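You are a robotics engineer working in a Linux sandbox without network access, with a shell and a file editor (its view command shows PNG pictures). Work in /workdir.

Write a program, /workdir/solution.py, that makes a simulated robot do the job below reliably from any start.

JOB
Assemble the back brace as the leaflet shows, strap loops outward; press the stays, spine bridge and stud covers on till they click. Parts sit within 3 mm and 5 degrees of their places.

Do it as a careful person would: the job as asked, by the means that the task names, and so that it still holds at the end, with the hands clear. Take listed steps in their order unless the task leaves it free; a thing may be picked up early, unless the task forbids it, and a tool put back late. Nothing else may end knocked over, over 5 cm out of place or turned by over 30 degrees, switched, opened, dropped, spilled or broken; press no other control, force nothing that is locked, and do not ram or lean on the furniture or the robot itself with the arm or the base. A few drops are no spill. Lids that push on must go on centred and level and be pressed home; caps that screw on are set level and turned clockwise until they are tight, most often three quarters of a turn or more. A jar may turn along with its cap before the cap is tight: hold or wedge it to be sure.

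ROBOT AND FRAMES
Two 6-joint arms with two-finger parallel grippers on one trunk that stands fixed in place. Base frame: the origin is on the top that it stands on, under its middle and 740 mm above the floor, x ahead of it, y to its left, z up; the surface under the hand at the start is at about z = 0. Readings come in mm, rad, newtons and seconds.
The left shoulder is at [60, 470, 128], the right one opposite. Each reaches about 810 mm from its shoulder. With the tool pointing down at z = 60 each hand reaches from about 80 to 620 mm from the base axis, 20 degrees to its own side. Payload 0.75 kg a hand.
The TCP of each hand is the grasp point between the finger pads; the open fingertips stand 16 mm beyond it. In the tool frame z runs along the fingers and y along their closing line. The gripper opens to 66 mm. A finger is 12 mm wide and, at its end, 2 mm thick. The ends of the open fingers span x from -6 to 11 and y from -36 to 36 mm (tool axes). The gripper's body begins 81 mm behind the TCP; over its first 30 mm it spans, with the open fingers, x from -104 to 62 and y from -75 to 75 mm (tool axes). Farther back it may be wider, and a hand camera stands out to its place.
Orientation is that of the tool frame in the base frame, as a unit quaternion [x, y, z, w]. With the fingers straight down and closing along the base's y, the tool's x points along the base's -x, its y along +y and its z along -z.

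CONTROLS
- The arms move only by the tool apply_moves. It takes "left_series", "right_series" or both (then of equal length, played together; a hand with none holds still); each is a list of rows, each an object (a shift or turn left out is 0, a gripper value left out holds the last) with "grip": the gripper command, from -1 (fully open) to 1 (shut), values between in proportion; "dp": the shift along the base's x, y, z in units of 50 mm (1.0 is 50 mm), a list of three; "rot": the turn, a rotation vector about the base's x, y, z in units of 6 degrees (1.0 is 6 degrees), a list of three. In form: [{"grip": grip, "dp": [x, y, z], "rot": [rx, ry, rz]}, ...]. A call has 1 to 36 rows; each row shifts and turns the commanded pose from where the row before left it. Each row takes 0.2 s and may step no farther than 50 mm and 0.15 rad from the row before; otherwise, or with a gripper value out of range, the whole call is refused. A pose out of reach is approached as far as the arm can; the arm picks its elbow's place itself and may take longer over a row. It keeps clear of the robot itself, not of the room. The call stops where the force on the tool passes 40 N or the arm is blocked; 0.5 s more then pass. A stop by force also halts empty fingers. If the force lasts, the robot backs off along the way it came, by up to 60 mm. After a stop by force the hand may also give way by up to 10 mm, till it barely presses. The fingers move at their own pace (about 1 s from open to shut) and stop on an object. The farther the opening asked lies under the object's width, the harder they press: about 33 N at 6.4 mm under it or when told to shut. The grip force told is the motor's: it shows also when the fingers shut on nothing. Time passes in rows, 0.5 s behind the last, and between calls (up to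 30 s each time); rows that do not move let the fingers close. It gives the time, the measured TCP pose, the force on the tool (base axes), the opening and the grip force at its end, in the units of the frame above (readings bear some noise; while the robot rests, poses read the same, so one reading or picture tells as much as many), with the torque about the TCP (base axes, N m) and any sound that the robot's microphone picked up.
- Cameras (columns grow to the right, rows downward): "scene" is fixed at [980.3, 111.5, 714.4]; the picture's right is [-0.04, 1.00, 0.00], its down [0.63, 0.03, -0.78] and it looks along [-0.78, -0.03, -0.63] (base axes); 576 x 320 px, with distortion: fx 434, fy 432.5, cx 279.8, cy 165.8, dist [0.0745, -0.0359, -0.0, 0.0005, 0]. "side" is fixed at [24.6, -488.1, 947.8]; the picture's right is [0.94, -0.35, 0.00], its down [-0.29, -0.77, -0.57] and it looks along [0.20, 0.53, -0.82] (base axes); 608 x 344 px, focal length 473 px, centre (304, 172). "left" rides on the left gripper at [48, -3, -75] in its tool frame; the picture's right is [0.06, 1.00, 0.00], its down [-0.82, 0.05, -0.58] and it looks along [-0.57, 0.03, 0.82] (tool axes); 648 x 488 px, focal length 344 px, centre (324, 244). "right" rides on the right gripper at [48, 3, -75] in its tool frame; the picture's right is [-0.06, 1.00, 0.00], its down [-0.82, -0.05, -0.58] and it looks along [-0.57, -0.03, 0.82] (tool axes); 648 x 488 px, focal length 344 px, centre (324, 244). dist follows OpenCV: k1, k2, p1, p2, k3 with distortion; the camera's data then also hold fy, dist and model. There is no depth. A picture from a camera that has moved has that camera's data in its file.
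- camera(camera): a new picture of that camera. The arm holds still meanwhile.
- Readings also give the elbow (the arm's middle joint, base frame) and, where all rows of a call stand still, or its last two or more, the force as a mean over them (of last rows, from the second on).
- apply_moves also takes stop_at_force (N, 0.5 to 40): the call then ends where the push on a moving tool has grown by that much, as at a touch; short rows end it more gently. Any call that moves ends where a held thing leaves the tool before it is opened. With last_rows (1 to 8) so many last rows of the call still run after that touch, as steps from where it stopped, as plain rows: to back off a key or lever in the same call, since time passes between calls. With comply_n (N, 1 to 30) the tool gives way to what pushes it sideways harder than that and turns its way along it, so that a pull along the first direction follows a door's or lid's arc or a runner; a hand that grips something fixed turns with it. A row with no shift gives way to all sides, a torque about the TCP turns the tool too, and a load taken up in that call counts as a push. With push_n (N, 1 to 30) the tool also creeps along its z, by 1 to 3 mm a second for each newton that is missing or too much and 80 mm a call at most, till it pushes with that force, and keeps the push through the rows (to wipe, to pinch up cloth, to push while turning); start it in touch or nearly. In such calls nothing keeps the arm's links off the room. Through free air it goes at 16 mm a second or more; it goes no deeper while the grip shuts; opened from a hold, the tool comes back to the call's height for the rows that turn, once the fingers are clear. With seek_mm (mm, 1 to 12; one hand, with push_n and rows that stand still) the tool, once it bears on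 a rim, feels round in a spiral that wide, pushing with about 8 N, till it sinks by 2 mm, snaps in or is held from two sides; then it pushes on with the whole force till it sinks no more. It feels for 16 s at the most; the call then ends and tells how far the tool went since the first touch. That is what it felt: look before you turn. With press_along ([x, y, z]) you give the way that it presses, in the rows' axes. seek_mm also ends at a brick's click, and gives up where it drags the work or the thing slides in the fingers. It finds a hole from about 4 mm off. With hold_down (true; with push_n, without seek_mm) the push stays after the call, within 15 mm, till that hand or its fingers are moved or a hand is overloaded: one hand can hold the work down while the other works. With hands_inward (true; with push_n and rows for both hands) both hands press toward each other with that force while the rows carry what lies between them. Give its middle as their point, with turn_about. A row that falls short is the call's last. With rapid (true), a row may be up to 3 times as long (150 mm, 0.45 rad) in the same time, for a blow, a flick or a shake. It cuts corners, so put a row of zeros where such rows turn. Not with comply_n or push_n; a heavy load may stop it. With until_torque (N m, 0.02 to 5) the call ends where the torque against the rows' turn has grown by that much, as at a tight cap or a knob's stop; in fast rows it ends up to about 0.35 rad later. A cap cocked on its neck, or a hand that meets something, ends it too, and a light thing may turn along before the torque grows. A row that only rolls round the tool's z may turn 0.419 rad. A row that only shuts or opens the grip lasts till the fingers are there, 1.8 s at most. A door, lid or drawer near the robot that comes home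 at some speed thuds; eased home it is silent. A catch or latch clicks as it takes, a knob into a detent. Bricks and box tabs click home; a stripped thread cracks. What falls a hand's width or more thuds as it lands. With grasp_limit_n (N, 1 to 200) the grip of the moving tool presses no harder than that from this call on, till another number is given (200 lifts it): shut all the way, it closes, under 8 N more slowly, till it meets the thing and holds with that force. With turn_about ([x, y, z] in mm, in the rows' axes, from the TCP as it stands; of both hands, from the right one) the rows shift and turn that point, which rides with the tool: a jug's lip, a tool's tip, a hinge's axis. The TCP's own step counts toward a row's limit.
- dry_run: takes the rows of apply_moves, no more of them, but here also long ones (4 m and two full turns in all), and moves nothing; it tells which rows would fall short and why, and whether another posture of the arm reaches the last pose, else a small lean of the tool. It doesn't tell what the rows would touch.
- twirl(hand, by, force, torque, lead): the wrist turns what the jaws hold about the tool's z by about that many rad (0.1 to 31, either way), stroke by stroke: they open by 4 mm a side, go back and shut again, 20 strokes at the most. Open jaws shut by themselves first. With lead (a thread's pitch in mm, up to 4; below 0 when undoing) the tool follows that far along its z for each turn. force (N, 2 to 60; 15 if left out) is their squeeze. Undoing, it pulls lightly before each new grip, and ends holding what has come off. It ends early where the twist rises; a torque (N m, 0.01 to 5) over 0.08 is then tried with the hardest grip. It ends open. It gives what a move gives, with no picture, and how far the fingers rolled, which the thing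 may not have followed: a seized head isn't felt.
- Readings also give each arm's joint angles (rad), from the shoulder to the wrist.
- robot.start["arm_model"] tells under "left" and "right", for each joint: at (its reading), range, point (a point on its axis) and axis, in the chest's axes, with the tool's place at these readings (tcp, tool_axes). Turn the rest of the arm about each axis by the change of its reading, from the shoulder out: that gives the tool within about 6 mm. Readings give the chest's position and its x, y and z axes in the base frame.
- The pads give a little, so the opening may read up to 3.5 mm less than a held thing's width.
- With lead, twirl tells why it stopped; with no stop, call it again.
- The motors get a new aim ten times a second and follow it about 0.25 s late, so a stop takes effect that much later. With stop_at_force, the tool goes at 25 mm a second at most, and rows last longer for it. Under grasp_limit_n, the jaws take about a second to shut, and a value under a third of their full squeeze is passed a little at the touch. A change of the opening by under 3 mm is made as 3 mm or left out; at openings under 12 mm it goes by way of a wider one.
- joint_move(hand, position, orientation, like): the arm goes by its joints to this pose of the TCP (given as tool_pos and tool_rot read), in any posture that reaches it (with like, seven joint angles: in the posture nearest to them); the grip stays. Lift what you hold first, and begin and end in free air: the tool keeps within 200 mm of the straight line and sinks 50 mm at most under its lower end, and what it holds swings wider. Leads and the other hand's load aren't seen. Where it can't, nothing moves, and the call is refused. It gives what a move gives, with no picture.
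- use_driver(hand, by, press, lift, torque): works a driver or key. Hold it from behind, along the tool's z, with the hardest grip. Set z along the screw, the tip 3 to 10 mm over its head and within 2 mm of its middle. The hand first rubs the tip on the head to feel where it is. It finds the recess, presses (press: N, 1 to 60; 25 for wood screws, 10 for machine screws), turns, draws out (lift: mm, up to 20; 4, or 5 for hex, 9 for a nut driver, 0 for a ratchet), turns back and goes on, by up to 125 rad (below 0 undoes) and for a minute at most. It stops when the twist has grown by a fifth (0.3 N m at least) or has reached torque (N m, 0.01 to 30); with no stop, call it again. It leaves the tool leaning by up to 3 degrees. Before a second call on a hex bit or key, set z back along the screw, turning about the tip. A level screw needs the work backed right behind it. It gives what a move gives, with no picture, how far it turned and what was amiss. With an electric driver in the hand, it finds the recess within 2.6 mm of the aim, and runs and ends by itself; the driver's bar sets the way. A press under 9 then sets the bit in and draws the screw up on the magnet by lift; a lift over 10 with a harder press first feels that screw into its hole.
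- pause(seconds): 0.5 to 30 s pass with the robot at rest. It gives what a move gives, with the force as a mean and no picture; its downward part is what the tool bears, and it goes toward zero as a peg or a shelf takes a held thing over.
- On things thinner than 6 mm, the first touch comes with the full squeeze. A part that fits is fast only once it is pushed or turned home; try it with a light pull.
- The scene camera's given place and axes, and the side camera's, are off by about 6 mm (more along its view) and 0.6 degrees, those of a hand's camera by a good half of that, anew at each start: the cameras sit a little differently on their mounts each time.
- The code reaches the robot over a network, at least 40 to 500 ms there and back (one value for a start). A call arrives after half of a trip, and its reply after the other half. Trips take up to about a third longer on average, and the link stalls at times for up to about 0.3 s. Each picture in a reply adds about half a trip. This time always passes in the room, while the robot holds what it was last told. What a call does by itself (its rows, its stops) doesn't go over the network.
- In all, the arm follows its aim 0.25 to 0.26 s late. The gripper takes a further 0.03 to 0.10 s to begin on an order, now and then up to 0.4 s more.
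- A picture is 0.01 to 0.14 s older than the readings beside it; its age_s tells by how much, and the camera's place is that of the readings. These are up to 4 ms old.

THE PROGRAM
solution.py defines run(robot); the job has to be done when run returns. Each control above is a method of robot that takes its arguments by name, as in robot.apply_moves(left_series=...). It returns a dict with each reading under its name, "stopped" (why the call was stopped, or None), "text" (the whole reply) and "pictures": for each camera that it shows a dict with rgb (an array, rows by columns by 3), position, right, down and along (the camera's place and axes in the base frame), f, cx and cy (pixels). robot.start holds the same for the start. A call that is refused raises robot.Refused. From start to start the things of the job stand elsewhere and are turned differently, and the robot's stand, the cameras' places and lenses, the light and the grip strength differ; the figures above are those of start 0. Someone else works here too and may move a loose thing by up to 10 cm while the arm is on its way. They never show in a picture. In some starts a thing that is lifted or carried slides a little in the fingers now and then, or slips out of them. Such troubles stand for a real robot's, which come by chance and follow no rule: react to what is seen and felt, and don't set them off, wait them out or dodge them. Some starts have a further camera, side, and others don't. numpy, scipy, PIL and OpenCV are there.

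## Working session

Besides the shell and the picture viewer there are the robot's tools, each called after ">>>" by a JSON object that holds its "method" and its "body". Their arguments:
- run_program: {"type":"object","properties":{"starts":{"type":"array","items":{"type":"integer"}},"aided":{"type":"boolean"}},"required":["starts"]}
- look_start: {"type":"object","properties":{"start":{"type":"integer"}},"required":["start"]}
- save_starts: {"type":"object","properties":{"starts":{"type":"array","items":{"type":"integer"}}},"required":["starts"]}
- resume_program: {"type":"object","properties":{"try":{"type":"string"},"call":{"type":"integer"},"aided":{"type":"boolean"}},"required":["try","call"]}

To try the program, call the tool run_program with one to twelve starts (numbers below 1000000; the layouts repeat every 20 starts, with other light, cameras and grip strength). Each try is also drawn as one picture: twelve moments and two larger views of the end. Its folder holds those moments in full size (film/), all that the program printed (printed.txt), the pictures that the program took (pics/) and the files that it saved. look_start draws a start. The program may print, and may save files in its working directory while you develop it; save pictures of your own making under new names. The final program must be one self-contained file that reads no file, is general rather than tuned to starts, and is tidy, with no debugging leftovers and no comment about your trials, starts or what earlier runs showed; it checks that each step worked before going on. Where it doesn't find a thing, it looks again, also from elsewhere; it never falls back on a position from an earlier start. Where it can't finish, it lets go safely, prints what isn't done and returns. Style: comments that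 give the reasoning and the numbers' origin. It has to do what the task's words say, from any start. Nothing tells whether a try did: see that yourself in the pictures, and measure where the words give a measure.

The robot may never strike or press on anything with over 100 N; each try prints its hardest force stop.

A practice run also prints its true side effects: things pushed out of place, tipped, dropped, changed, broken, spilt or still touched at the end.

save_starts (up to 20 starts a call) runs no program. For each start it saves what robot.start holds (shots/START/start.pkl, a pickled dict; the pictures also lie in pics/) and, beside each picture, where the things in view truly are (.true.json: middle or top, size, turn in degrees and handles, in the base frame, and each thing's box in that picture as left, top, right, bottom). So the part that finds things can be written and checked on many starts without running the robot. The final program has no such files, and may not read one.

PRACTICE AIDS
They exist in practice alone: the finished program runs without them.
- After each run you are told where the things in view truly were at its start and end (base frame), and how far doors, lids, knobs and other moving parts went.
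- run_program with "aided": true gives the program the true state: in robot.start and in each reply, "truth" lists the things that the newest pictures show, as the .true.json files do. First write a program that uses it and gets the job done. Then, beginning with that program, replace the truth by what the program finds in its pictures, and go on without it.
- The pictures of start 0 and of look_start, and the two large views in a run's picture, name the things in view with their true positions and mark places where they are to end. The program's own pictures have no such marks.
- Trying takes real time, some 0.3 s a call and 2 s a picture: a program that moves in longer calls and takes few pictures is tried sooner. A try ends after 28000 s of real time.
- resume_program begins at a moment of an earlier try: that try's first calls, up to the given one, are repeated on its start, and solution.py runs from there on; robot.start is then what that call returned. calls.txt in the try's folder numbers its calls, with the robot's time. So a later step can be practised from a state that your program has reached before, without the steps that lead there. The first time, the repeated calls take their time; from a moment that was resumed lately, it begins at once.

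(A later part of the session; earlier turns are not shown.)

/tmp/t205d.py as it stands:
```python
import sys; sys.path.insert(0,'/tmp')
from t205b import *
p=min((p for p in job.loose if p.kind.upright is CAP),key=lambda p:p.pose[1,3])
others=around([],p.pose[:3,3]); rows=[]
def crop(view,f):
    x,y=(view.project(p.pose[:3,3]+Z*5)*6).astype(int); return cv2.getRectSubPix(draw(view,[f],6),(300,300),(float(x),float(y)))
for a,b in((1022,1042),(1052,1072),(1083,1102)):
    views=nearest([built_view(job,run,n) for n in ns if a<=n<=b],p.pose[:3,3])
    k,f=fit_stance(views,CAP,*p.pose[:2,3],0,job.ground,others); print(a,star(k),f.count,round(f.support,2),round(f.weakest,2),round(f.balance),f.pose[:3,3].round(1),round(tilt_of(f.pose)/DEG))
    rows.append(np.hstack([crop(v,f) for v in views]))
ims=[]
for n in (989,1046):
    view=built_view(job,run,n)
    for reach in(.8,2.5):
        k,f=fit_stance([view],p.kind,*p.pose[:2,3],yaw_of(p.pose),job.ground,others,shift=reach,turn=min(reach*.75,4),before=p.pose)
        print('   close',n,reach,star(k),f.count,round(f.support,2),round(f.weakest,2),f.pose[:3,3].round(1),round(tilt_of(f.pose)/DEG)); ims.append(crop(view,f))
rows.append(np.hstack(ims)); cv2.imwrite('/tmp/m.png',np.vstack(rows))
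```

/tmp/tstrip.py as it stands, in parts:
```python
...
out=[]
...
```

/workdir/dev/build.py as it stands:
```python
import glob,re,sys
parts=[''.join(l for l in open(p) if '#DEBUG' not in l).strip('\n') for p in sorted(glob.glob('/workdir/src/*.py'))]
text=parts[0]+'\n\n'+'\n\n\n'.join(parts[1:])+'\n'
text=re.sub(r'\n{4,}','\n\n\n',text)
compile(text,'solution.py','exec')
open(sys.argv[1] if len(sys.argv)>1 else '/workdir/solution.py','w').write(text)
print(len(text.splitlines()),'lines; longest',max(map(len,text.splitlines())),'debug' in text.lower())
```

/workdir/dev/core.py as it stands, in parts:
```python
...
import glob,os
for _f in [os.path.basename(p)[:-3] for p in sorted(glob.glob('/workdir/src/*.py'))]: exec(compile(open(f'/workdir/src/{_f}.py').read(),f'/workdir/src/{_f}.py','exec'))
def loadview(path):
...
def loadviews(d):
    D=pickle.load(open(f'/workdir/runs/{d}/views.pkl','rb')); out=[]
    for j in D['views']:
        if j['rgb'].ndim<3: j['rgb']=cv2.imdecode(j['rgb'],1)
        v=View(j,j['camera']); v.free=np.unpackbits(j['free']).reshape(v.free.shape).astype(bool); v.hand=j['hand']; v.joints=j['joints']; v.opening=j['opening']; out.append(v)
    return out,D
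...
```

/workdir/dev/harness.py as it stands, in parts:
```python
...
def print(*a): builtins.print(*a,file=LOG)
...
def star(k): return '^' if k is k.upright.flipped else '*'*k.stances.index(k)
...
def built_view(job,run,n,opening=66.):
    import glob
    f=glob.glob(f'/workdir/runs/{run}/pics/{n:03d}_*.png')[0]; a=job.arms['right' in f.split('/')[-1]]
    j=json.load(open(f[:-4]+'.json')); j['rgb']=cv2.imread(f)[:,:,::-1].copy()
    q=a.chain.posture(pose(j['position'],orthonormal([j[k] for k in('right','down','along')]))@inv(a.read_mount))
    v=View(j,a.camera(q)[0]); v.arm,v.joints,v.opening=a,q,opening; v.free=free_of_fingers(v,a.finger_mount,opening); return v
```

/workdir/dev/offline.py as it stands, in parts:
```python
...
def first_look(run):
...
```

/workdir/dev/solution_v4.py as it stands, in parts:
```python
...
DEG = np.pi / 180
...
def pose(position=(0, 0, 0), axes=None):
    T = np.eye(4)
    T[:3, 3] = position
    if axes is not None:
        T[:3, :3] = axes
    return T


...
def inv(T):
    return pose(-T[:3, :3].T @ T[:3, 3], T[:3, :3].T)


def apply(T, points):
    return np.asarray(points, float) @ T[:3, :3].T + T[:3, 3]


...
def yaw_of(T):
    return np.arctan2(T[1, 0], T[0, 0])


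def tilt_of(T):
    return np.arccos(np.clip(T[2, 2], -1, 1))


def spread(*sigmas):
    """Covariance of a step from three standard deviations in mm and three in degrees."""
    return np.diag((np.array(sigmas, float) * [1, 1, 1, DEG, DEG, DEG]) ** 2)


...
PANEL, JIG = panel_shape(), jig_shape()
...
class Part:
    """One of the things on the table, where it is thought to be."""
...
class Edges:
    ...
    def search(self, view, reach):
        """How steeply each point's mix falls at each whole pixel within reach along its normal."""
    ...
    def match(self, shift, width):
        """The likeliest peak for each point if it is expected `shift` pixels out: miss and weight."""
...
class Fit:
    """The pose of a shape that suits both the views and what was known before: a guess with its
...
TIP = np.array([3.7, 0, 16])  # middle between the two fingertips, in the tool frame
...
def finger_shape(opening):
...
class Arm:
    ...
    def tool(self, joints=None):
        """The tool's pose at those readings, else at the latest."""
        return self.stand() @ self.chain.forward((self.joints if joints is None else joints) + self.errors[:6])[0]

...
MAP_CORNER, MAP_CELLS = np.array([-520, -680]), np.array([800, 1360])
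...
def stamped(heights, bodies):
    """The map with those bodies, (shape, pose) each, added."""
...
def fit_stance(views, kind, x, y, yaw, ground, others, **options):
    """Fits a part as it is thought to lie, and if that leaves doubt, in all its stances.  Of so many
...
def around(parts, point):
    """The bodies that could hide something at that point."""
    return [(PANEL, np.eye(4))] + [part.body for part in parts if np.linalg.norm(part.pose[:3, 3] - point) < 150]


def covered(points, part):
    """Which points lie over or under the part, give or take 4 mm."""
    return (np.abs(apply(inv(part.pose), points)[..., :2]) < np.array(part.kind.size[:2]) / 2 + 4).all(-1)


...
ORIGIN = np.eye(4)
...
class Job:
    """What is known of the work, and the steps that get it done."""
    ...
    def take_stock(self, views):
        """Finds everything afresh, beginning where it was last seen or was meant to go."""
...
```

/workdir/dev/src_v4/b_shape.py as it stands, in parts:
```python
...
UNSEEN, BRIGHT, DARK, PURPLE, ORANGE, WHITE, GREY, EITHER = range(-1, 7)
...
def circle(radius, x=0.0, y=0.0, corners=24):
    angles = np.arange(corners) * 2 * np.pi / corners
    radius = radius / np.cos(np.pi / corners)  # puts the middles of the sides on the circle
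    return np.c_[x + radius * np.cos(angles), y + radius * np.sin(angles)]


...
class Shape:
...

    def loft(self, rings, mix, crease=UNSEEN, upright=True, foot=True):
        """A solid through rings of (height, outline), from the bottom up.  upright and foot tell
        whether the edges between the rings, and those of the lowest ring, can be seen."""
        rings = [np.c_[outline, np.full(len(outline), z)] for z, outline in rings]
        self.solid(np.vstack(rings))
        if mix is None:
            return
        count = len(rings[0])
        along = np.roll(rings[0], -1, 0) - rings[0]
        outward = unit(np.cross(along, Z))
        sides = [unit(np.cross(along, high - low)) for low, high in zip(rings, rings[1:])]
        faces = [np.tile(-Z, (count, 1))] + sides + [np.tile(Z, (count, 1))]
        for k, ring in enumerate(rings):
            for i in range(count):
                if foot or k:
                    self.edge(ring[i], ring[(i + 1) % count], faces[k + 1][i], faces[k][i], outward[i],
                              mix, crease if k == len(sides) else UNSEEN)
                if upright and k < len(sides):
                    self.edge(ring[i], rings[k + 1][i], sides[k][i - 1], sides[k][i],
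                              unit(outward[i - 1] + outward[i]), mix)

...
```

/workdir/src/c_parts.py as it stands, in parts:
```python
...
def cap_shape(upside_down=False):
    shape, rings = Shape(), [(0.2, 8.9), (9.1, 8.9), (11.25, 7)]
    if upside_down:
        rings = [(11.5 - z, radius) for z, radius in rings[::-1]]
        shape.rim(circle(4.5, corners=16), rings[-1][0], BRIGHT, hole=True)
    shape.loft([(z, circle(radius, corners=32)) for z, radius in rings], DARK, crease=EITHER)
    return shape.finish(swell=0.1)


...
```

View /tmp/m.png

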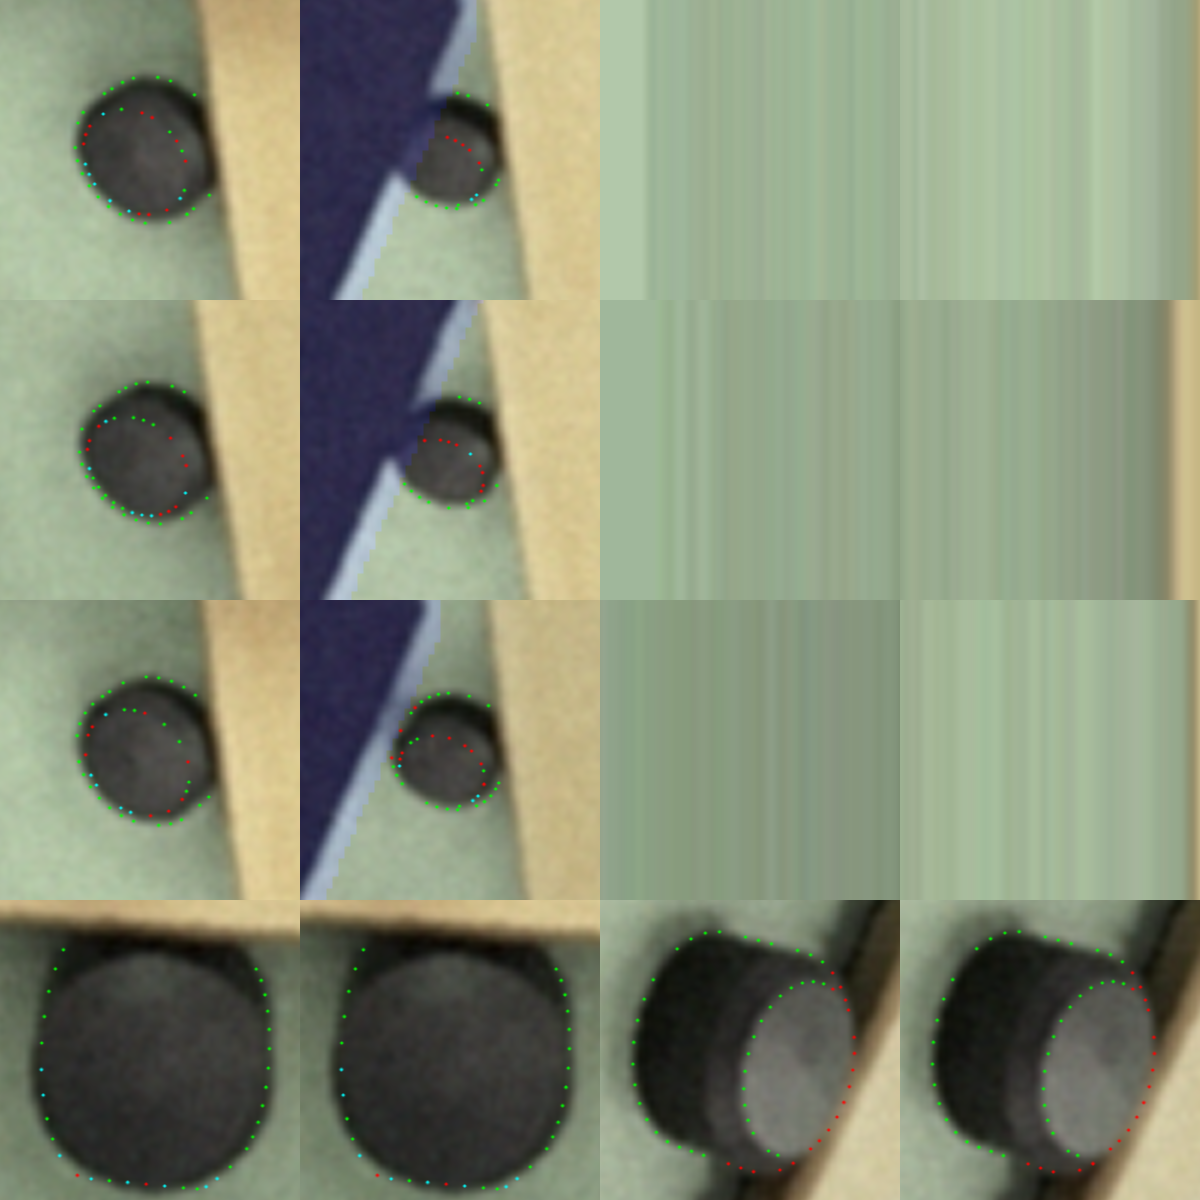

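```bash
cd /workdir; ls runs/*/views.pkl | wc -l; ls -d runs/*/ | tr '\n' ' ' | sed 's/runs\///g'; echo; grep -l 'stud cover\*' runs/*/log.txt | tr '\n' ' '; echo; grep -h -A3 'stud cover\*' runs/04[0-8]*/log.txt | head -40 | cut -c1-200
```

```text
24
002_start1/ 003_start0/ 004_start0/ 004_start6/ 005_start0/ 006_start0/ 007_start0/ 008_start0/ 009_start0/ 010_start0/ 011_start0/ 012_start3/ 013_start0/ 014_start0/ 015_start0/ 015_start12/ 015_start13/ 015_start6/ 016_start0/ 017_start0/ 018_start0/ 019_start0/ 020_start0/ 021_start0/ 022_start0/ 023_start1/ 023_start10/ 023_start3/ 023_start5/ 024_start1/ 024_start11/ 024_start14/ 024_start17/ 024_start3/ 024_start5/ 025_start14/ 026_start14/ 027_start1/ 027_start11/ 027_start3/ 028_start3/ 029_start11/ 029_start2/ 029_start4/ 029_start5/ 030_start6/ 030_start7/ 030_start8/ 030_start9/ 031_start12/ 031_start13/ 031_start15/ 031_start16/ 032_start13/ 033_start12/ 034_start17/ 034_start18/ 034_start19/ 034_start7/ 035_start19/ 036_start17/ 037_start29/ 037_start32/ 037_start33/ 037_start35/ 038_start43/ 038_start52/ 038_start53/ 038_start56/ 039_start43/ 039_start52/ 039_start53/ 039_start56/ 040_start43/ 041_start101/ 041_start103/ 041_start104/ 041_start106/ 041_start110/ 042_start104/ 044_start100/ 044_start102/ 044_start105/ 044_start107/ 044_start108/ 044_start109/ 044_start124/ 046_start109/ 047_start107/ 047_start108/ 048_start109/ 049_start111/ 049_start112/ 049_start113/ 049_start114/ 049_start127/ 049_start129/ 050_start115/ 050_start116/ 050_start117/ 050_start118/ 050_start119/ 050_start120/ 051_start121/ 051_start122/ 051_start123/ 051_start125/ 051_start126/ 051_start128/ 051_start130/ 051_start144/ 052_start108/ 053_start108/ 054_start200/ 054_start201/ 054_start202/ 054_start203/ 054_start204/ 054_start205/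 054_start206/ 054_start207/ 054_start208/ 054_start209/ 054_start210/ 054_start211/ 
runs/028_start3/log.txt runs/034_start17/log.txt runs/034_start18/log.txt runs/034_start19/log.txt runs/038_start52/log.txt 
```

```bash
cd /workdir; ls runs/*/views.pkl | tr '\n' ' '; echo; grep -H -A4 'stud cover\*\|pulley\*' runs/0[23]*/log.txt | cut -c1-190 | head -70; cat dev/mkck.py; ls runs/054_start200; ls runs/054_start200/pics | wc -l; ls runs/0[45]*/pics/000_left.png | wc -l
```

```text
runs/014_start0/views.pkl runs/015_start0/views.pkl runs/015_start12/views.pkl runs/015_start13/views.pkl runs/015_start6/views.pkl runs/017_start0/views.pkl runs/023_start1/views.pkl runs/023_start5/views.pkl runs/025_start14/views.pkl runs/026_start14/views.pkl runs/027_start11/views.pkl runs/028_start3/views.pkl runs/032_start13/views.pkl runs/033_start12/views.pkl runs/035_start19/views.pkl runs/036_start17/views.pkl runs/040_start43/views.pkl runs/042_start104/views.pkl runs/046_start109/views.pkl runs/047_start107/views.pkl runs/047_start108/views.pkl runs/048_start109/views.pkl runs/052_start108/views.pkl runs/053_start108/views.pkl 
runs/028_start3/log.txt:18 stud cover** [-229.  179.   -0.] ('left', (0, 2.0, 0, 50), 10.3, True)
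runs/028_start3/log.txt-   lying #41 68 0.81 0.68 [-0.3 -0.3  0.1  0.  -0.  -0. ] z 0.0
runs/028_start3/log.txt-   down @1146 z 6.0 F [-1.  0.  3.] w 29.8 [ 0.2 -0.8 -0.1]   [[1.0,-3.0,10.0,0.3,-0.4,1.2],[2.0,-4.0,13.0,0.5,-0.6,1.3],[2.0,-4.0,20.0,0.5,-1.0,1.4],[1.0,-4.0,22.0,0
runs/028_start3/log.txt-   shut @1147 z 5.8 F [1. 0. 2.] w 15.7    
runs/028_start3/log.txt-   lowered -0.0 @1158 z 18.3 F [ 1. -0.  1.] w 15.7    [[-0.2,-0.4,-1.5],[-0.5,0.3,0.0]]
runs/028_start3/log.txt:18 stud cover* [-150.  180.    9.] ('left', (0, 3.5, 0, 0), 5.7, False)
runs/028_start3/log.txt-   lying #42 47 0.83 0.71 [ 1.6 -0.1  0.  -0.   0.1  0. ] z 9.0
runs/028_start3/log.txt-   down @1171 z 12.4 F [ 1. -0.  2.] w 29.7 [ 0.  -0.2  0.1]   
runs/028_start3/log.txt-   shut @1172 z 11.2 F [ 1. -0.  1.] w 16.5    
runs/028_start3/log.txt-   lowered 0.1 @1183 z 11.3 F [ 2. -1.  7.] w 16.5    [[-0.6,0.3,-1.5],[-0.4,-0.0,-0.1]]
runs/028_start3/log.txt:18 stud cover* [-126.   96.    9.] ('left', (0, 3.5, 180, -35), 13.6, True)
runs/028_start3/log.txt-   lying #43 44 0.91 0.88 [-0.6 -0.  -0.   0.   0.1 -0.1] z 9.0
runs/028_start3/log.txt-   down @1196 z 14.1 F [1. 0. 0.] w 30.0 [ 1.3 -0.5  1.3]   
runs/028_start3/log.txt-   shut @1197 z 13.6 F [-0.  0.  2.] w 16.5    
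runs/028_start3/log.txt-   travel 125 False @1197 z 13.6 F [-0.  0.  2.] w 16.5    
--
runs/034_start17/log.txt:16 stud cover* [-97.  71.   8.] ('left', (0, 3.5, 180, 34), 8.6, False)
runs/034_start17/log.txt-   lying #405 59 0.85 0.79 [-0.2 -0.3  0.3  0.1  0.6  0.3] z 8.5
runs/034_start17/log.txt-   down @1951 z 14.3 F [1. 0. 2.] w 24.7 [-1.  -0.1  0.4]   
runs/034_start17/log.txt-   shut @1952 z 14.3 F [ 1. -0.  3.] w 16.7    
runs/034_start17/log.txt-   travel 80 False @1952 z 14.3 F [ 1. -0.  3.] w 16.7    
--
runs/034_start17/log.txt:16 stud cover* [-126.  108.    9.] ('left', (0, 3.5, 180, -35), 7.0, True)
runs/034_start17/log.txt-   lying #406 47 0.87 0.77 [-0.4 -0.  -0.1 -0.   0.1 -0.1] z 8.9
runs/034_start17/log.txt-   down @1975 z 15.1 F [-1.  2.  1.] w 30.0 [ 1.  -0.5  0.2]   
runs/034_start17/log.txt-   shut @1976 z 14.8 F [-1.  3.  3.] w 16.7    
runs/034_start17/log.txt-   lowered 0.1 @1986 z 16.5 F [ 0. -0.  2.] w 16.7    [[0.3,-0.9,-0.1]]
--
runs/034_start17/log.txt:17 stud cover* [ 39. -61.  16.] None
runs/034_start17/log.txt-Step 18: the fingers cannot get at the stud cover.
runs/034_start17/log.txt-   stock 2 of 2 [('sver', -188, 142, 8, 0), ('sver*', -18, -36, 11, 37)]
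runs/034_start17/log.txt:17 stud cover* [-18. -36.  11.] None
runs/034_start17/log.txt-Step 18: the fingers cannot get at the stud cover.
runs/034_start17/log.txt-   stock 2 of 2 [('sver', -188, 142, 8, 0), ('sver*', -20, -5, 11, 44)]
runs/034_start17/log.txt:17 stud cover* [-20.  -5.  11.] None
runs/034_start17/log.txt-Step 18: the fingers cannot get at the stud cover.
runs/034_start17/log.txt-   stock 2 of 2 [('sver', -188, 142, 8, 0), ('sver', 128, -196, 7, 40)]
runs/034_start17/log.txt-17 stud cover [-188.  142.    8.] ('right', (0, 3.0, 0, 18), 5.1, True)
runs/034_start17/log.txt-   lying #451 65 0.91 0.83 [-0.8 -0.1  0.5  0.3  0.2 -0. ] z 8.7
--
runs/034_start17/log.txt:17 stud cover* [26. -2.  9.] None
runs/034_start17/log.txt-Step 18: the fingers cannot get at the stud cover.
runs/034_start17/log.txt-   stock 2 of 2 [('sver', -190, 140, 8, 0), ('sver**', 127, -169, 8, 46)]
runs/034_start17/log.txt-17 stud cover [-190.  140.    8.] ('right', (0, 6.0, 0, 18), 7.7, True)
runs/034_start17/log.txt-   lying #481 63 0.92 0.87 [ -0.8  -0.    0.5  -0.1   0.1 -73. ] z 9.0
--
runs/034_start17/log.txt:17 stud cover* [-17.  27.  11.] None
runs/034_start17/log.txt-Step 18: the fingers cannot get at the stud cover.
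runs/034_start17/log.txt-   stock 2 of 2 [('sver', -190, 141, 9, 0), ('sver**', 131, -179, 3, 45)]
runs/034_start17/log.txt-17 stud cover [-190.  141.    9.] ('right', (0, 3.0, 0, 18), 7.5, True)
runs/034_start17/log.txt-   lying #502 64 0.92 0.86 [-0.7  0.1  0.3  0.  -0.  -0. ] z 8.8
--
runs/034_start17/log.txt:17 stud cover** [123. 199.   3.] None
runs/034_start17/log.txt-Step 18: the fingers cannot get at the stud cover.
runs/034_start17/log.txt-GIVING UP step 18 failed 12 times
runs/034_start17/log.txt-Not fitted: stud cover (step 18), stud cover (step 19).
runs/034_start17/log.txt-done 17 cpu 1661 MB 648
--
runs/034_start18/log.txt:16 stud cover** [-81. 118.   9.] ('left', (0, 2.0, 0, 50), 9.7, True)
runs/034_start18/log.txt-   lying #247 70 0.76 0.55 [ 0.8  0.1 -0.6  0.  -0.1 -0.1] z 8.7
runs/034_start18/log.txt-   down @1348 z 14.8 F [0. 0. 2.] w 29.6 [ 0.3  0.1 -0.2]   
runs/034_start18/log.txt-   shut @1349 z 15.7 F [-1. -1.  3.] w 16.8    
runs/034_start18/log.txt-   lowered -0.9 @1360 z 16.5 F [-2. -1.  5.] w 16.8    [[0.3,0.8,-1.3],[0.3,0.9,0.9]]
runs/034_start18/log.txt:16 stud cover* [-78. 228.   9.] ('left', (0, 3.5, 0, 0), 3.9, False)
runs/034_start18/log.txt-   lying #248 44 0.91 0.87 [ 3.6  1.7  0.1 -0.   0.1  0.5] z 9.1
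runs/034_start18/log.txt-   down @1373 z 12.7 F [1. 1. 2.] w 29.9 [-0.1  0.2 -0.2]   
runs/034_start18/log.txt-   shut @1374 z 12.4 F [1. 0. 4.] w 16.5    
runs/034_start18/log.txt-   lowered 0.0 @1385 z 12.4 F [ 0. -1.  6.] w 16.5    [[0.4,0.7,-0.8],[0.2,0.6,-0.0]]
runs/034_start18/log.txt:16 stud cover* [-138.    0.    9.] ('right', (0, 3.5, 180, -35), 6.7, True)
runs/034_start18/log.txt-   travel 125 False @1390 z 244.2 F [ 3. -0.  2.] w 65.8    
# python dev/mkck.py RUN : calibration of a built run, replayed from its pics -> runs/RUN/ck_0000_s0.pkl
import sys; sys.path.insert(0,'/workdir/dev')
from offline import *
run=sys.argv[1]
job,vs=first_look(run)
job.take_stock(vs)
class R(Rec):
    def __init__(s): s.n=0
r=R(); job.robot=r
for a in job.arms: a.robot=r
os.chdir(f'/workdir/runs/{run}'); checkpoint(r,'s0',job)
for a in job.arms: print(a.hand,(a.errors[:6]/DEG).round(2),a.errors[6:9])
calls.txt
film
film.png
pics
printed.txt
solution.py
242
48
```

```bash
cd /workdir; cat > /tmp/e3.py <<'EOF'
def rep(f,a,b):
    p='/workdir/src/'+f; s=open(p).read(); assert s.count(a)==1,(f,a,s.count(a)); open(p,'w').write(s.replace(a,b))
rep('b_shape.py','''    def loft(self, rings, mix, crease=UNSEEN, upright=True, foot=True):
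        """A solid through rings of (height, outline), from the bottom up.  upright and foot tell
        whether the edges between the rings, and those of the lowest ring, can be seen."""
''','''    def loft(self, rings, mix, crease=UNSEEN, lowest_crease=UNSEEN, upright=True, foot=True):
        """A solid through rings of (height, outline), from the bottom up.  upright and foot tell
        whether the edges between the rings, and those of the lowest ring, can be seen."""
''')
rep('b_shape.py','mix, crease if k == len(sides) else UNSEEN)','mix, {0: lowest_crease, len(sides): crease}.get(k, UNSEEN))')
rep('c_parts.py','''    shape.loft([(z, circle(radius, corners=32)) for z, radius in rings], DARK, crease=EITHER)
''','''    # Both ends have their crease, or in a light that hides it the stance without one would fit best.
    shape.loft([(z, circle(radius, corners=32)) for z, radius in rings], DARK, EITHER, EITHER)
''')
EOF
python /tmp/e3.py; python /tmp/t205d.py | cut -c1-200; ls -d runs/0[45]*/pics | while read d; do [ -f $d/000_left.png ] && echo $d; done | sed 's/runs\///;s/\/pics//' | tr '\n' ' '
```

```text
   stock 19 of 19 [('pley', -226, -280, 0, 0), ('pley', -288, -61, 0, 0), ('pley', -302, 17, 0, 0), ('sdge', -155, 0, 16, 0), ('sver', -124, 301, 9, 0), ('pley', -180, -199, 9, 0), ('sver', -173, 331,
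1022  64 0.77 0.69 29 [-204.6  198.6   -0.1] 0
1052  68 0.75 0.67 32 [-204.3  198.3   -0.1] 0
1083  80 0.76 0.71 38 [-204.4  198.6    0. ] 0
   close 989 0.8  61 0.66 0.57 [-204.5  198.2   -0.1] 0
   close 989 2.5  61 0.66 0.57 [-204.5  198.2   -0.1] 0
   close 1046 0.8  58 0.67 0.35 [-205.   197.9   -0.5] 0
   close 1046 2.5  58 0.67 0.35 [-205.3  197.8   -0.3] 0
041_start101 041_start103 041_start104 041_start106 041_start110 042_start104 044_start100 044_start102 044_start105 044_start107 044_start108 044_start109 044_start124 047_start107 047_start108 048_start109 049_start111 049_start112 049_start113 049_start114 049_start127 049_start129 050_start115 050_start116 050_start117 050_start118 050_start119 050_start120 051_start121 051_start122 051_start123 051_start125 051_start126 051_start128 051_start130 051_start144 054_start200 054_start201 054_start202 054_start203 054_start204 054_start205 054_start206 054_start207 054_start208 054_start209 054_start210 054_start211 
```

>>> {"method": "save_starts", "body": {"starts": [100,102,105,108,111,112,113,114,115,116,117,118,119,120,121,122,123,124,125,126]}}

```text
shots/100: start.pkl, pics/000_scene.true.json, pics/000_right.true.json, pics/000_left.true.json, pics/000_side.true.json
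shots/102: start.pkl, pics/000_scene.true.json, pics/000_right.true.json, pics/000_left.true.json, pics/000_side.true.json
shots/105: start.pkl, pics/000_scene.true.json, pics/000_right.true.json, pics/000_left.true.json, pics/000_side.true.json
shots/108: start.pkl, pics/000_scene.true.json, pics/000_right.true.json, pics/000_left.true.json, pics/000_side.true.json
shots/111: start.pkl, pics/000_scene.true.json, pics/000_right.true.json, pics/000_left.true.json, pics/000_side.true.json
shots/112: start.pkl, pics/000_scene.true.json, pics/000_right.true.json, pics/000_left.true.json, pics/000_side.true.json
shots/113: start.pkl, pics/000_scene.true.json, pics/000_right.true.json, pics/000_left.true.json, pics/000_side.true.json
shots/114: start.pkl, pics/000_scene.true.json, pics/000_right.true.json, pics/000_left.true.json, pics/000_side.true.json
shots/115: start.pkl, pics/000_scene.true.json, pics/000_right.true.json, pics/000_left.true.json, pics/000_side.true.json
shots/116: start.pkl, pics/000_scene.true.json, pics/000_right.true.json, pics/000_left.true.json, pics/000_side.true.json
shots/117: start.pkl, pics/000_scene.true.json, pics/000_right.true.json, pics/000_left.true.json, pics/000_side.true.json
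shots/118: start.pkl, pics/000_scene.true.json, pics/000_right.true.json, pics/000_left.true.json, pics/000_side.true.json
shots/119: start.pkl, pics/000_scene.true.json, pics/000_right.true.json, pics/000_left.true.json, pics/000_side.true.json
shots/120: start.pkl, pics/000_scene.true.json, pics/000_right.true.json, pics/000_left.true.json, pics/000_side.true.json
shots/121: start.pkl, pics/000_scene.true.json, pics/000_right.true.json, pics/000_left.true.json, pics/000_side.true.json
shots/122: start.pkl, pics/000_scene.true.json, pics/000_right.true.json, pics/000_left.true.json, pics/000_side.true.json
shots/123: start.pkl, pics/000_scene.true.json, pics/000_right.true.json, pics/000_left.true.json, pics/000_side.true.json
shots/124: start.pkl, pics/000_scene.true.json, pics/000_right.true.json, pics/000_left.true.json, pics/000_side.true.json
shots/125: start.pkl, pics/000_scene.true.json, pics/000_right.true.json, pics/000_left.true.json, pics/000_side.true.json
shots/126: start.pkl, pics/000_scene.true.json, pics/000_right.true.json, pics/000_left.true.json, pics/000_side.true.json
```

>>> {"method": "save_starts", "body": {"starts": [127,128,129,130,144,200,201,203,204,206,207,208,209,210,211]}}

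```text
shots/127: start.pkl, pics/000_scene.true.json, pics/000_right.true.json, pics/000_left.true.json, pics/000_side.true.json
shots/128: start.pkl, pics/000_scene.true.json, pics/000_right.true.json, pics/000_left.true.json, pics/000_side.true.json
shots/129: start.pkl, pics/000_scene.true.json, pics/000_right.true.json, pics/000_left.true.json, pics/000_side.true.json
shots/130: start.pkl, pics/000_scene.true.json, pics/000_right.true.json, pics/000_left.true.json, pics/000_side.true.json
shots/144: start.pkl, pics/000_scene.true.json, pics/000_right.true.json, pics/000_left.true.json, pics/000_side.true.json
shots/200: start.pkl, pics/000_scene.true.json, pics/000_right.true.json, pics/000_left.true.json, pics/000_side.true.json
shots/201: start.pkl, pics/000_scene.true.json, pics/000_right.true.json, pics/000_left.true.json, pics/000_side.true.json
shots/203: start.pkl, pics/000_scene.true.json, pics/000_right.true.json, pics/000_left.true.json, pics/000_side.true.json
shots/204: start.pkl, pics/000_scene.true.json, pics/000_right.true.json, pics/000_left.true.json, pics/000_side.true.json
shots/206: start.pkl, pics/000_scene.true.json, pics/000_right.true.json, pics/000_left.true.json, pics/000_side.true.json
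shots/207: start.pkl, pics/000_scene.true.json, pics/000_right.true.json, pics/000_left.true.json, pics/000_side.true.json
shots/208: start.pkl, pics/000_scene.true.json, pics/000_right.true.json, pics/000_left.true.json, pics/000_side.true.json
shots/209: start.pkl, pics/000_scene.true.json, pics/000_right.true.json, pics/000_left.true.json, pics/000_side.true.json
shots/210: start.pkl, pics/000_scene.true.json, pics/000_right.true.json, pics/000_left.true.json, pics/000_side.true.json
shots/211: start.pkl, pics/000_scene.true.json, pics/000_right.true.json, pics/000_left.true.json, pics/000_side.true.json
```

```bash
cd /workdir; cat > /tmp/reg.py <<'EOF'
import sys,os; sys.path.insert(0,'/workdir/dev')
from offline import *
import importlib.util
spec=importlib.util.spec_from_file_location('old','/workdir/dev/solution_v4.py'); old=importlib.util.module_from_spec(spec); spec.loader.exec_module(old)
import core as new
Job.debug_stock=lambda s:None
def okind(k):
    up=next(v for v in vars(old).values() if isinstance(v,old.Kind) and v.name==k.name and v is v.upright)
    return up.flipped if k is k.upright.flipped else up.stances[k.stances.index(k)]
def close(M,view,part,parts,ground0):
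    bodies=[(M.PANEL,np.eye(4))]+[p.body for p in parts if p is not part]
    others=bodies if M is old else M.around([p for p in parts if p is not part],part.pose[:3,3])
    ground=M.stamped(ground0,bodies[1:]); fits=[]
    for reach in (0.8,2.5,7):
        fits.append(M.fit_stance([view],part.kind,*part.pose[:2,3],yaw_of(part.pose),ground,others,shift=reach,turn=min(reach*.75,4),before=part.pose))
        if fits[-1][1].quality>0.8: break
    else: fits.pop()
    return fits[-1]
def tag(k,T): return f'{k.name}{star(k)} {T[:3,3].round(1)} t{round(tilt_of(T)/DEG)}'
run=sys.argv[1]
job,vs=first_look(run); t0=time.process_time(); job.take_stock(vs); t1=time.process_time()
oj=old.Job.__new__(old.Job); oj.__dict__.update(job.__dict__); oj.loose=[]; oj.fitted={}; oj.suspects=[]; oj.take_stock(vs); t2=time.process_time()
print(run,'new',len(job.loose),round(t1-t0),'old',len(oj.loose),round(t2-t1))
for A,B,name in((job.loose,oj.loose,'only new'),(oj.loose,job.loose,'only old')):
    for p in A:
        if not any(q.kind.name==p.kind.name and star(q.kind)==star(p.kind) and np.abs(q.pose[:3,3]-p.pose[:3,3]).max()<1.2 and abs(tilt_of(q.pose)-tilt_of(p.pose))<2*DEG for q in B): print('   ',name,tag(p.kind,p.pose))
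parts=list(job.loose); oparts=[old.Part(okind(p.kind),p.pose) for p in parts]; n_close=0; worst=[]
for f in job.robot.files:
    n=int(f.split('/')[-1].split('_')[0]); v=built_view(job,run,n); T=v.arm.tool(v.joints); tp=apply(T,TIP)
    if tp[2]>100: continue
    hit=tp-T[:3,2]*(tp[2]-12)/T[2,2]
    cand=[i for i,p in enumerate(parts) if covered(hit,p)]
    if not cand: continue
    u=copy.copy(v); u.camera=np.eye(4); u.free=np.ones_like(v.free)
    if Fit([u],finger_shape(66.),inv(v.arm.finger_mount),spread(.2,.2,.2,.05,.05,.05)).support<0.6: continue
    i=cand[0]; k,fn=close(new,v,parts[i],parts,job.ground); ko,fo=close(old,v,oparts[i],oparts,job.ground); n_close+=1
    d=np.abs(fn.pose[:3,3]-fo.pose[:3,3]).max()
    if star(k)!=star(ko) or k is not parts[i].kind or d>0.8 or not fn.good or fn.quality<fo.quality-0.08: print('    close',n,'survey',tag(parts[i].kind,parts[i].pose),'| new',tag(k,fn.pose),fn.count,round(fn.support,2),round(fn.weakest,2),'| old',tag(ko,fo.pose),fo.count,round(fo.support,2),round(fo.weakest,2))
    worst.append(round(fn.quality,2)); del parts[i],oparts[i]
print('    closes',n_close,sorted(worst)[:4])
EOF
R=$(ls -d runs/0[45]*/pics | while read d; do [ -f $d/000_left.png ] && echo $d; done | sed 's/runs\///;s/\/pics//' | grep -v '^04[1278]' | sort -r); export OMP_NUM_THREADS=1 OPENBLAS_NUM_THREADS=1; echo $R | tr ' ' '\n' | xargs -P2 -I{} sh -c 'python /tmp/reg.py {} > /tmp/reg_{}.txt 2>&1' ; cat /tmp/reg_0*.txt
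```

```text
Still running in the background as job /tmp/bash_jobs.1000/077abb252a01 (pid 9215).
```

```bash
cat /tmp/reg_0*.txt | cut -c1-260
```

```text
050_start116 new 19 35 old 19 31
    closes 19 [np.float64(0.74), np.float64(0.77), np.float64(0.78), np.float64(0.79)]
050_start117 new 19 36 old 19 34
    only new stud cover** [-336.6  168.8   -0.1] t0
    only old stud cover* [-334.   170.1   -0.2] t0
    close 910 survey stud cover** [-336.6  168.8   -0.1] t0 | new stud cover [-338.7  167.7   -0. ] t0 67 0.85 0.71 | old stud cover [-338.7  167.7   -0. ] t0 67 0.85 0.71
    closes 19 [np.float64(0.77), np.float64(0.77), np.float64(0.77), np.float64(0.78)]
050_start118 new 19 32 old 19 31
    closes 19 [np.float64(0.71), np.float64(0.72), np.float64(0.73), np.float64(0.76)]
050_start119 new 19 27 old 19 24
    closes 18 [np.float64(0.77), np.float64(0.8), np.float64(0.81), np.float64(0.82)]
050_start120 new 19 31 old 19 27
    close 821 survey pulley cover [ -94.1 -354.1   12.8] t4 | new pulley cover [ -93.7 -354.2   13.6] t4 231 0.01 0.0 | old pulley cover [ -93.7 -354.2   13.6] t4 231 0.01 0.0
    closes 19 [np.float64(0.01), np.float64(0.78), np.float64(0.78), np.float64(0.82)]
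051_start121 new 19 35 old 19 28
    closes 18 [np.float64(0.66), np.float64(0.73), np.float64(0.74), np.float64(0.75)]
051_start122 new 19 28 old 19 30
    closes 19 [np.float64(0.55), np.float64(0.72), np.float64(0.75), np.float64(0.8)]
051_start123 new 19 37 old 19 34
    closes 19 [np.float64(0.52), np.float64(0.61), np.float64(0.7), np.float64(0.73)]
051_start125 new 19 31 old 19 29
    closes 19 [np.float64(0.68), np.float64(0.72), np.float64(0.75), np.float64(0.82)]
051_start126 new 19 34 old 19 29
    closes 19 [np.float64(0.71), np.float64(0.72), np.float64(0.75), np.float64(0.75)]
051_start128 new 19 31 old 19 29
    closes 19 [np.float64(0.75), np.float64(0.77), np.float64(0.77), np.float64(0.8)]
051_start130 new 19 33 old 19 26
    closes 18 [np.float64(0.82), np.float64(0.85), np.float64(0.86), np.float64(0.86)]
051_start144 new 19 138 old 19 126
    closes 19 [np.float64(0.68), np.float64(0.75), np.float64(0.76), np.float64(0.84)]
054_start200 new 18 38 old 18 35
    closes 18 [np.float64(0.73), np.float64(0.77), np.float64(0.83), np.float64(0.88)]
054_start201 new 19 28 old 19 31
    closes 18 [np.float64(0.69), np.float64(0.7), np.float64(0.76), np.float64(0.8)]
054_start202 new 19 33 old 19 32
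    closes 18 [np.float64(0.51), np.float64(0.71), np.float64(0.75), np.float64(0.75)]
054_start203 new 19 36 old 19 32
    close 140 survey long stay* [ 19.5 276.5  16.9] t0 | new long stay [ 24.2 277.   17.1] t0 172 1.0 1.0 | old long stay [ 24.2 277.   17.1] t0 172 1.0 1.0
    closes 19 [np.float64(0.77), np.float64(0.78), np.float64(0.8), np.float64(0.81)]
054_start204 new 19 33 old 19 31
    closes 19 [np.float64(0.79), np.float64(0.81), np.float64(0.85), np.float64(0.85)]
054_start205 new 19 29 old 19 28
    close 989 survey stud cover [-204.5  198.3   -0.3] t0 | new stud cover [-204.5  198.2   -0.1] t0 61 0.66 0.57 | old stud cover* [-198.   195.3    0.6] t42 47 0.96 1.0
    closes 19 [np.float64(0.61), np.float64(0.73), np.float64(0.73), np.float64(0.78)]
054_start206 new 19 30 old 19 28
    closes 19 [np.float64(0.77), np.float64(0.78), np.float64(0.81), np.float64(0.82)]
054_start207 new 19 28 old 19 24
    closes 19 [np.float64(0.65), np.float64(0.79), np.float64(0.79), np.float64(0.86)]
054_start208 new 19 34 old 19 30
    closes 19 [np.float64(0.75), np.float64(0.76), np.float64(0.79), np.float64(0.79)]
054_start209 new 19 41 old 19 35
    closes 19 [np.float64(0.64), np.float64(0.72), np.float64(0.75), np.float64(0.77)]
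054_start210 new 19 35 old 19 28
    closes 19 [np.float64(0.79), np.float64(0.81), np.float64(0.88), np.float64(0.88)]
054_start211 new 19 37 old 19 30
    closes 19 [np.float64(0.76), np.float64(0.8), np.float64(0.8), np.float64(0.8)]
```

```bash
cd /workdir; grep -H 'stud cover\*\|pulley\*' runs/028_start3/log.txt runs/035*/log.txt runs/036*/log.txt runs/04*/log.txt runs/02[3-7]*/log.txt runs/03[23]*/log.txt| cut -c1-150; cat > /tmp/reg2.py <<'EOF'
import sys,os,re; sys.path.insert(0,'/workdir/dev')
from harness import *
import importlib.util
spec=importlib.util.spec_from_file_location('old','/workdir/dev/solution_v4.py'); old=importlib.util.module_from_spec(spec); spec.loader.exec_module(old)
import core as new
ground=stamped(np.zeros(MAP_CELLS,np.float32),[(JIG,ORIGIN),(PANEL,ORIGIN)])
for run in sys.argv[1:]:
    lines=open(f'/workdir/runs/{run}/log.txt').read().splitlines(); todo=[]
    for i,l in enumerate(lines):
        m=re.match(r'\d+ (stud cover|pulley)(\*+) ',l)
        if m:
            nxt=[x for x in lines[i+1:i+4] if 'lying' in x]
            if nxt: todo.append((m[1],len(m[2]),int(re.search(r'#(\d+)',nxt[0])[1])))
    if not todo: continue
    V,D=loadviews(run)
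    for name,st,idx in todo:
        what,T,T0=D['views'][idx]['fits'][0]; out=[]
        for M in(new,old):
            K=M.CAP if name=='stud cover' else M.PULLEY; others=[(M.PANEL,np.eye(4))]+([(JIG,pose(-1.5*Z))] if M is new else [])
            for given in (K.stances[st],K):
                kw=dict(shift=.8,turn=.6,before=T) if given is not K else {}
                k,f=M.fit_stance([V[idx]],given,*T[:2,3],yaw_of(T),ground,others,**kw); out.append(f'{star(k) or "-"} {f.count} {f.support:.2f} {f.weakest:.2f} t{tilt_of(f.pose)/DEG:.0f}')
        print(run,idx,name+'*'*st,' | '.join(out))
EOF
python /tmp/reg2.py 028_start3 035_start19 036_start17 027_start11 026_start14 033_start12 032_start13 040_start43
```

```text
runs/028_start3/log.txt:18 stud cover** [-229.  179.   -0.] ('left', (0, 2.0, 0, 50), 10.3, True)
runs/028_start3/log.txt:18 stud cover* [-150.  180.    9.] ('left', (0, 3.5, 0, 0), 5.7, False)
runs/028_start3/log.txt:18 stud cover* [-126.   96.    9.] ('left', (0, 3.5, 180, -35), 13.6, True)
028_start3 41 stud cover** ** 68 0.81 0.69 t0 | ** 69 0.81 0.69 t0 | ** 68 0.81 0.69 t0 | ** 69 0.81 0.69 t0
028_start3 42 stud cover* * 63 0.79 0.63 t0 | * 63 0.81 0.65 t0 | * 47 0.85 0.73 t0 | * 46 0.85 0.69 t0
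028_start3 43 stud cover* * 57 0.84 0.73 t0 | * 58 0.84 0.73 t0 | * 44 0.93 0.94 t0 | * 44 0.91 0.88 t0
```

```bash
cat /tmp/reg_04*.txt /tmp/reg_050_start115.txt | cut -c1-260; ls /tmp/bash_jobs.1000/077abb252a01/
```

```text
044_start100 new 19 34 old 19 27
    closes 19 [np.float64(0.75), np.float64(0.82), np.float64(0.85), np.float64(0.85)]
044_start102 new 19 32 old 19 26
    closes 19 [np.float64(0.58), np.float64(0.71), np.float64(0.73), np.float64(0.79)]
044_start105 new 19 68 old 19 53
    closes 19 [np.float64(0.73), np.float64(0.73), np.float64(0.77), np.float64(0.78)]
044_start107 new 19 30 old 19 30
    closes 19 [np.float64(0.76), np.float64(0.76), np.float64(0.77), np.float64(0.79)]
044_start108 new 19 34 old 19 31
    closes 19 [np.float64(0.72), np.float64(0.74), np.float64(0.74), np.float64(0.75)]
044_start109 new 19 41 old 19 34
    closes 19 [np.float64(0.71), np.float64(0.77), np.float64(0.78), np.float64(0.8)]
044_start124 new 19 32 old 19 31
    closes 19 [np.float64(0.73), np.float64(0.76), np.float64(0.77), np.float64(0.8)]
049_start111 new 19 34 old 19 31
    close 703 survey pulley cover [  62.3 -267.2    8.1] t0 | new pulley cover [  62.6 -267.     9. ] t0 189 0.05 0.02 | old pulley cover [  62.6 -267.     9. ] t0 189 0.05 0.02
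    closes 19 [np.float64(0.04), np.float64(0.62), np.float64(0.73), np.float64(0.74)]
049_start112 new 19 32 old 19 28
    closes 18 [np.float64(0.74), np.float64(0.75), np.float64(0.75), np.float64(0.77)]
049_start113 new 19 33 old 19 29
    closes 19 [np.float64(0.53), np.float64(0.75), np.float64(0.77), np.float64(0.78)]
049_start114 new 19 34 old 19 32
    closes 19 [np.float64(0.7), np.float64(0.82), np.float64(0.85), np.float64(0.91)]
049_start127 new 19 34 old 19 26
    closes 19 [np.float64(0.79), np.float64(0.79), np.float64(0.8), np.float64(0.81)]
049_start129 new 19 30 old 19 28
    closes 19 [np.float64(0.71), np.float64(0.72), np.float64(0.75), np.float64(0.75)]
050_start115 new 19 34 old 19 32
    closes 19 [np.float64(0.77), np.float64(0.79), np.float64(0.8), np.float64(0.8)]
pid
rc
stderr
stdout
waiter
```

```bash
cd /workdir; python dev/build.py; cp solution.py dev/solution_v5.py; diff dev/solution_v4.py solution.py
```

```text
2332 lines; longest 120 False
155c155
<     def loft(self, rings, mix, crease=UNSEEN, upright=True, foot=True):
---
>     def loft(self, rings, mix, crease=UNSEEN, lowest_crease=UNSEEN, upright=True, foot=True):
171c171
<                               mix, crease if k == len(sides) else UNSEEN)
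---
>                               mix, {0: lowest_crease, len(sides): crease}.get(k, UNSEEN))
337c337,338
<     shape.loft([(z, circle(radius, corners=32)) for z, radius in rings], DARK, crease=EITHER)
---
>     # Both ends have their crease, or in a light that hides it the stance without one would fit best.
>     shape.loft([(z, circle(radius, corners=32)) for z, radius in rings], DARK, EITHER, EITHER)
396,397c397,399
<         """The poses in which it looks as it does at T."""
<         T, count = self.spun_like(T, level(0, 0, 0, yaw_of(T))), self.turns or 24
---
>         """The poses in which it looks as it does at T.  Those of a round part include the ones that
>         are square with the board's edges and rails, between which the fingers have the most room."""
>         T, count = self.spun_like(T, level(0, 0, 0, yaw_of(T) if self.turns else 0)), self.turns or 24
732a735,738
> def camera_pose(picture):
>     return pose(picture["position"], orthonormal([picture[key] for key in ("right", "down", "along")]))
> 
> 
831c837,840
<         self.find_mount(start["pictures"].get(hand) or robot.camera(camera=hand)["pictures"][hand])
---
>         picture = start["pictures"].get(hand) or robot.camera(camera=hand)["pictures"][hand]
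>         self.read_mount = self.finger_mount = inv(self.chain.forward(self.joints)[0]) @ camera_pose(picture)
>         self.mount_support = 0.0
>         self.find_mount(picture)
903,910c912,921
<         """The camera's true pose on the gripper, from where it sees the fingers."""
<         camera = pose(picture["position"], orthonormal([picture[key] for key in ("right", "down", "along")]))
<         self.read_mount = inv(self.chain.forward(self.joints)[0]) @ camera
<         guess = inv(self.read_mount)
<         lever = shifting(np.zeros(3), guess[:3, 3])
<         fit = Fit([View(picture, np.eye(4))], finger_shape(self.opening), guess,
<                   lever @ spread(2.2, 2.2, 4.5, 0.35, 0.35, 0.35) @ lever.T)
<         self.finger_mount = inv(fit.pose)
---
>         """The camera's true pose on the gripper, from where it sees the fingers.  From a guess that is
>         far out, a fit may settle on a finger's inner edge, so it starts from all over the range of doubt."""
>         views, shape, told = [View(picture, np.eye(4))], finger_shape(self.opening), inv(self.read_mount)
>         sigmas, lever = np.array([2.2, 2.2, 4.5]), shifting(np.zeros(3), told[:3, 3])
>         fits = [Fit(views, shape, pose(sigmas * steps) @ told, lever @ spread(*sigmas, 0.35, 0.35, 0.35) @ lever.T)
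>                 for steps in itertools.product((0, -2, 2), repeat=3)]
>         # Of the fits that are as good as the best, that which began nearest to the told place counts.
>         fit = next(fit for fit in fits if fit.seen >= max(other.seen for other in fits) - 4)
>         if fit.support > self.mount_support:
>             self.finger_mount, self.mount_support = inv(fit.pose), fit.support
923,924c934,936
<         camera = pose(picture["position"], orthonormal([picture[key] for key in ("right", "down", "along")]))
<         joints = self.chain.inverse(camera @ inv(self.read_mount), self.joints)
---
>         if self.mount_support < 0.88 and len(self.sightings) < 4:  # against a light ground it is over 0.9
>             self.find_mount(picture)
>         joints = self.chain.inverse(camera_pose(picture) @ inv(self.read_mount), self.joints)
1406a1419,1429
> # The jig's heights, taken 2 mm in from all its edges for what a fit may be out sideways.
> FLOOR = cv2.erode(stamped(np.zeros(MAP_CELLS, np.float32), [(JIG, np.eye(4))]), np.ones((5, 5)))
> 
> 
> def sunk(kind, T):
>     """Whether a small part would reach into the table or the jig by more than a fit can be out.  Left
>     free to tilt, its few edges can be made to suit almost any dark patch in that way."""
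>     points = apply(T, kind.shape.hull)
>     return not kind.upright.turns and (FLOOR[cells(points)] - points[:, 2]).max() > 3
> 
> 
1423c1446
<             fits.append((fit.support - 0.03 * np.log(free) + 0.1 * among(T, before), fit))
---
>             fits.append((fit.support - 0.03 * np.log(free) + 0.1 * among(T, before) - sunk(kind, fit.pose), fit))
1443c1466
<             if fit.good and fit.support > 0.65:
---
>             if fit.good and fit.support > 0.65 and not sunk(stance, fit.pose):
1458,1459c1481,1484
<     """The bodies that could hide something at that point."""
<     return [(PANEL, np.eye(4))] + [part.body for part in parts if np.linalg.norm(part.pose[:3, 3] - point) < 150]
---
>     """The bodies that could hide something at that point.  The jig is taken a little lower than it
>     is, or it would swallow the foot of what is fitted a hair too low on it."""
>     near = [part.body for part in parts if np.linalg.norm(part.pose[:3, 3] - point) < 150]
>     return [(PANEL, np.eye(4)), (JIG, pose(-1.5 * Z))] + near
1524c1549
<                 self.doubtful.append((fit.merit / 2 ** letdowns, kind, fit))
---
>                 self.doubtful.append((fit.merit / (1 + letdowns), kind, fit))
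1536c1561
<                 if fit.quality > max(options[0][1].quality + 0.1, 0.5):
---
>                 if fit.quality > max(options[0][1].quality + 0.1, 0.5) and not sunk(kind, fit.pose):
1981,1982c2006,2007
<         view, others = self.look(arm), self.bodies(part)
<         ground = stamped(self.ground, others[1:])
---
>         view, others = self.look(arm), around(self.parts(part), part.pose[:3, 3])
>         ground = stamped(self.ground, self.bodies(part)[1:])
```

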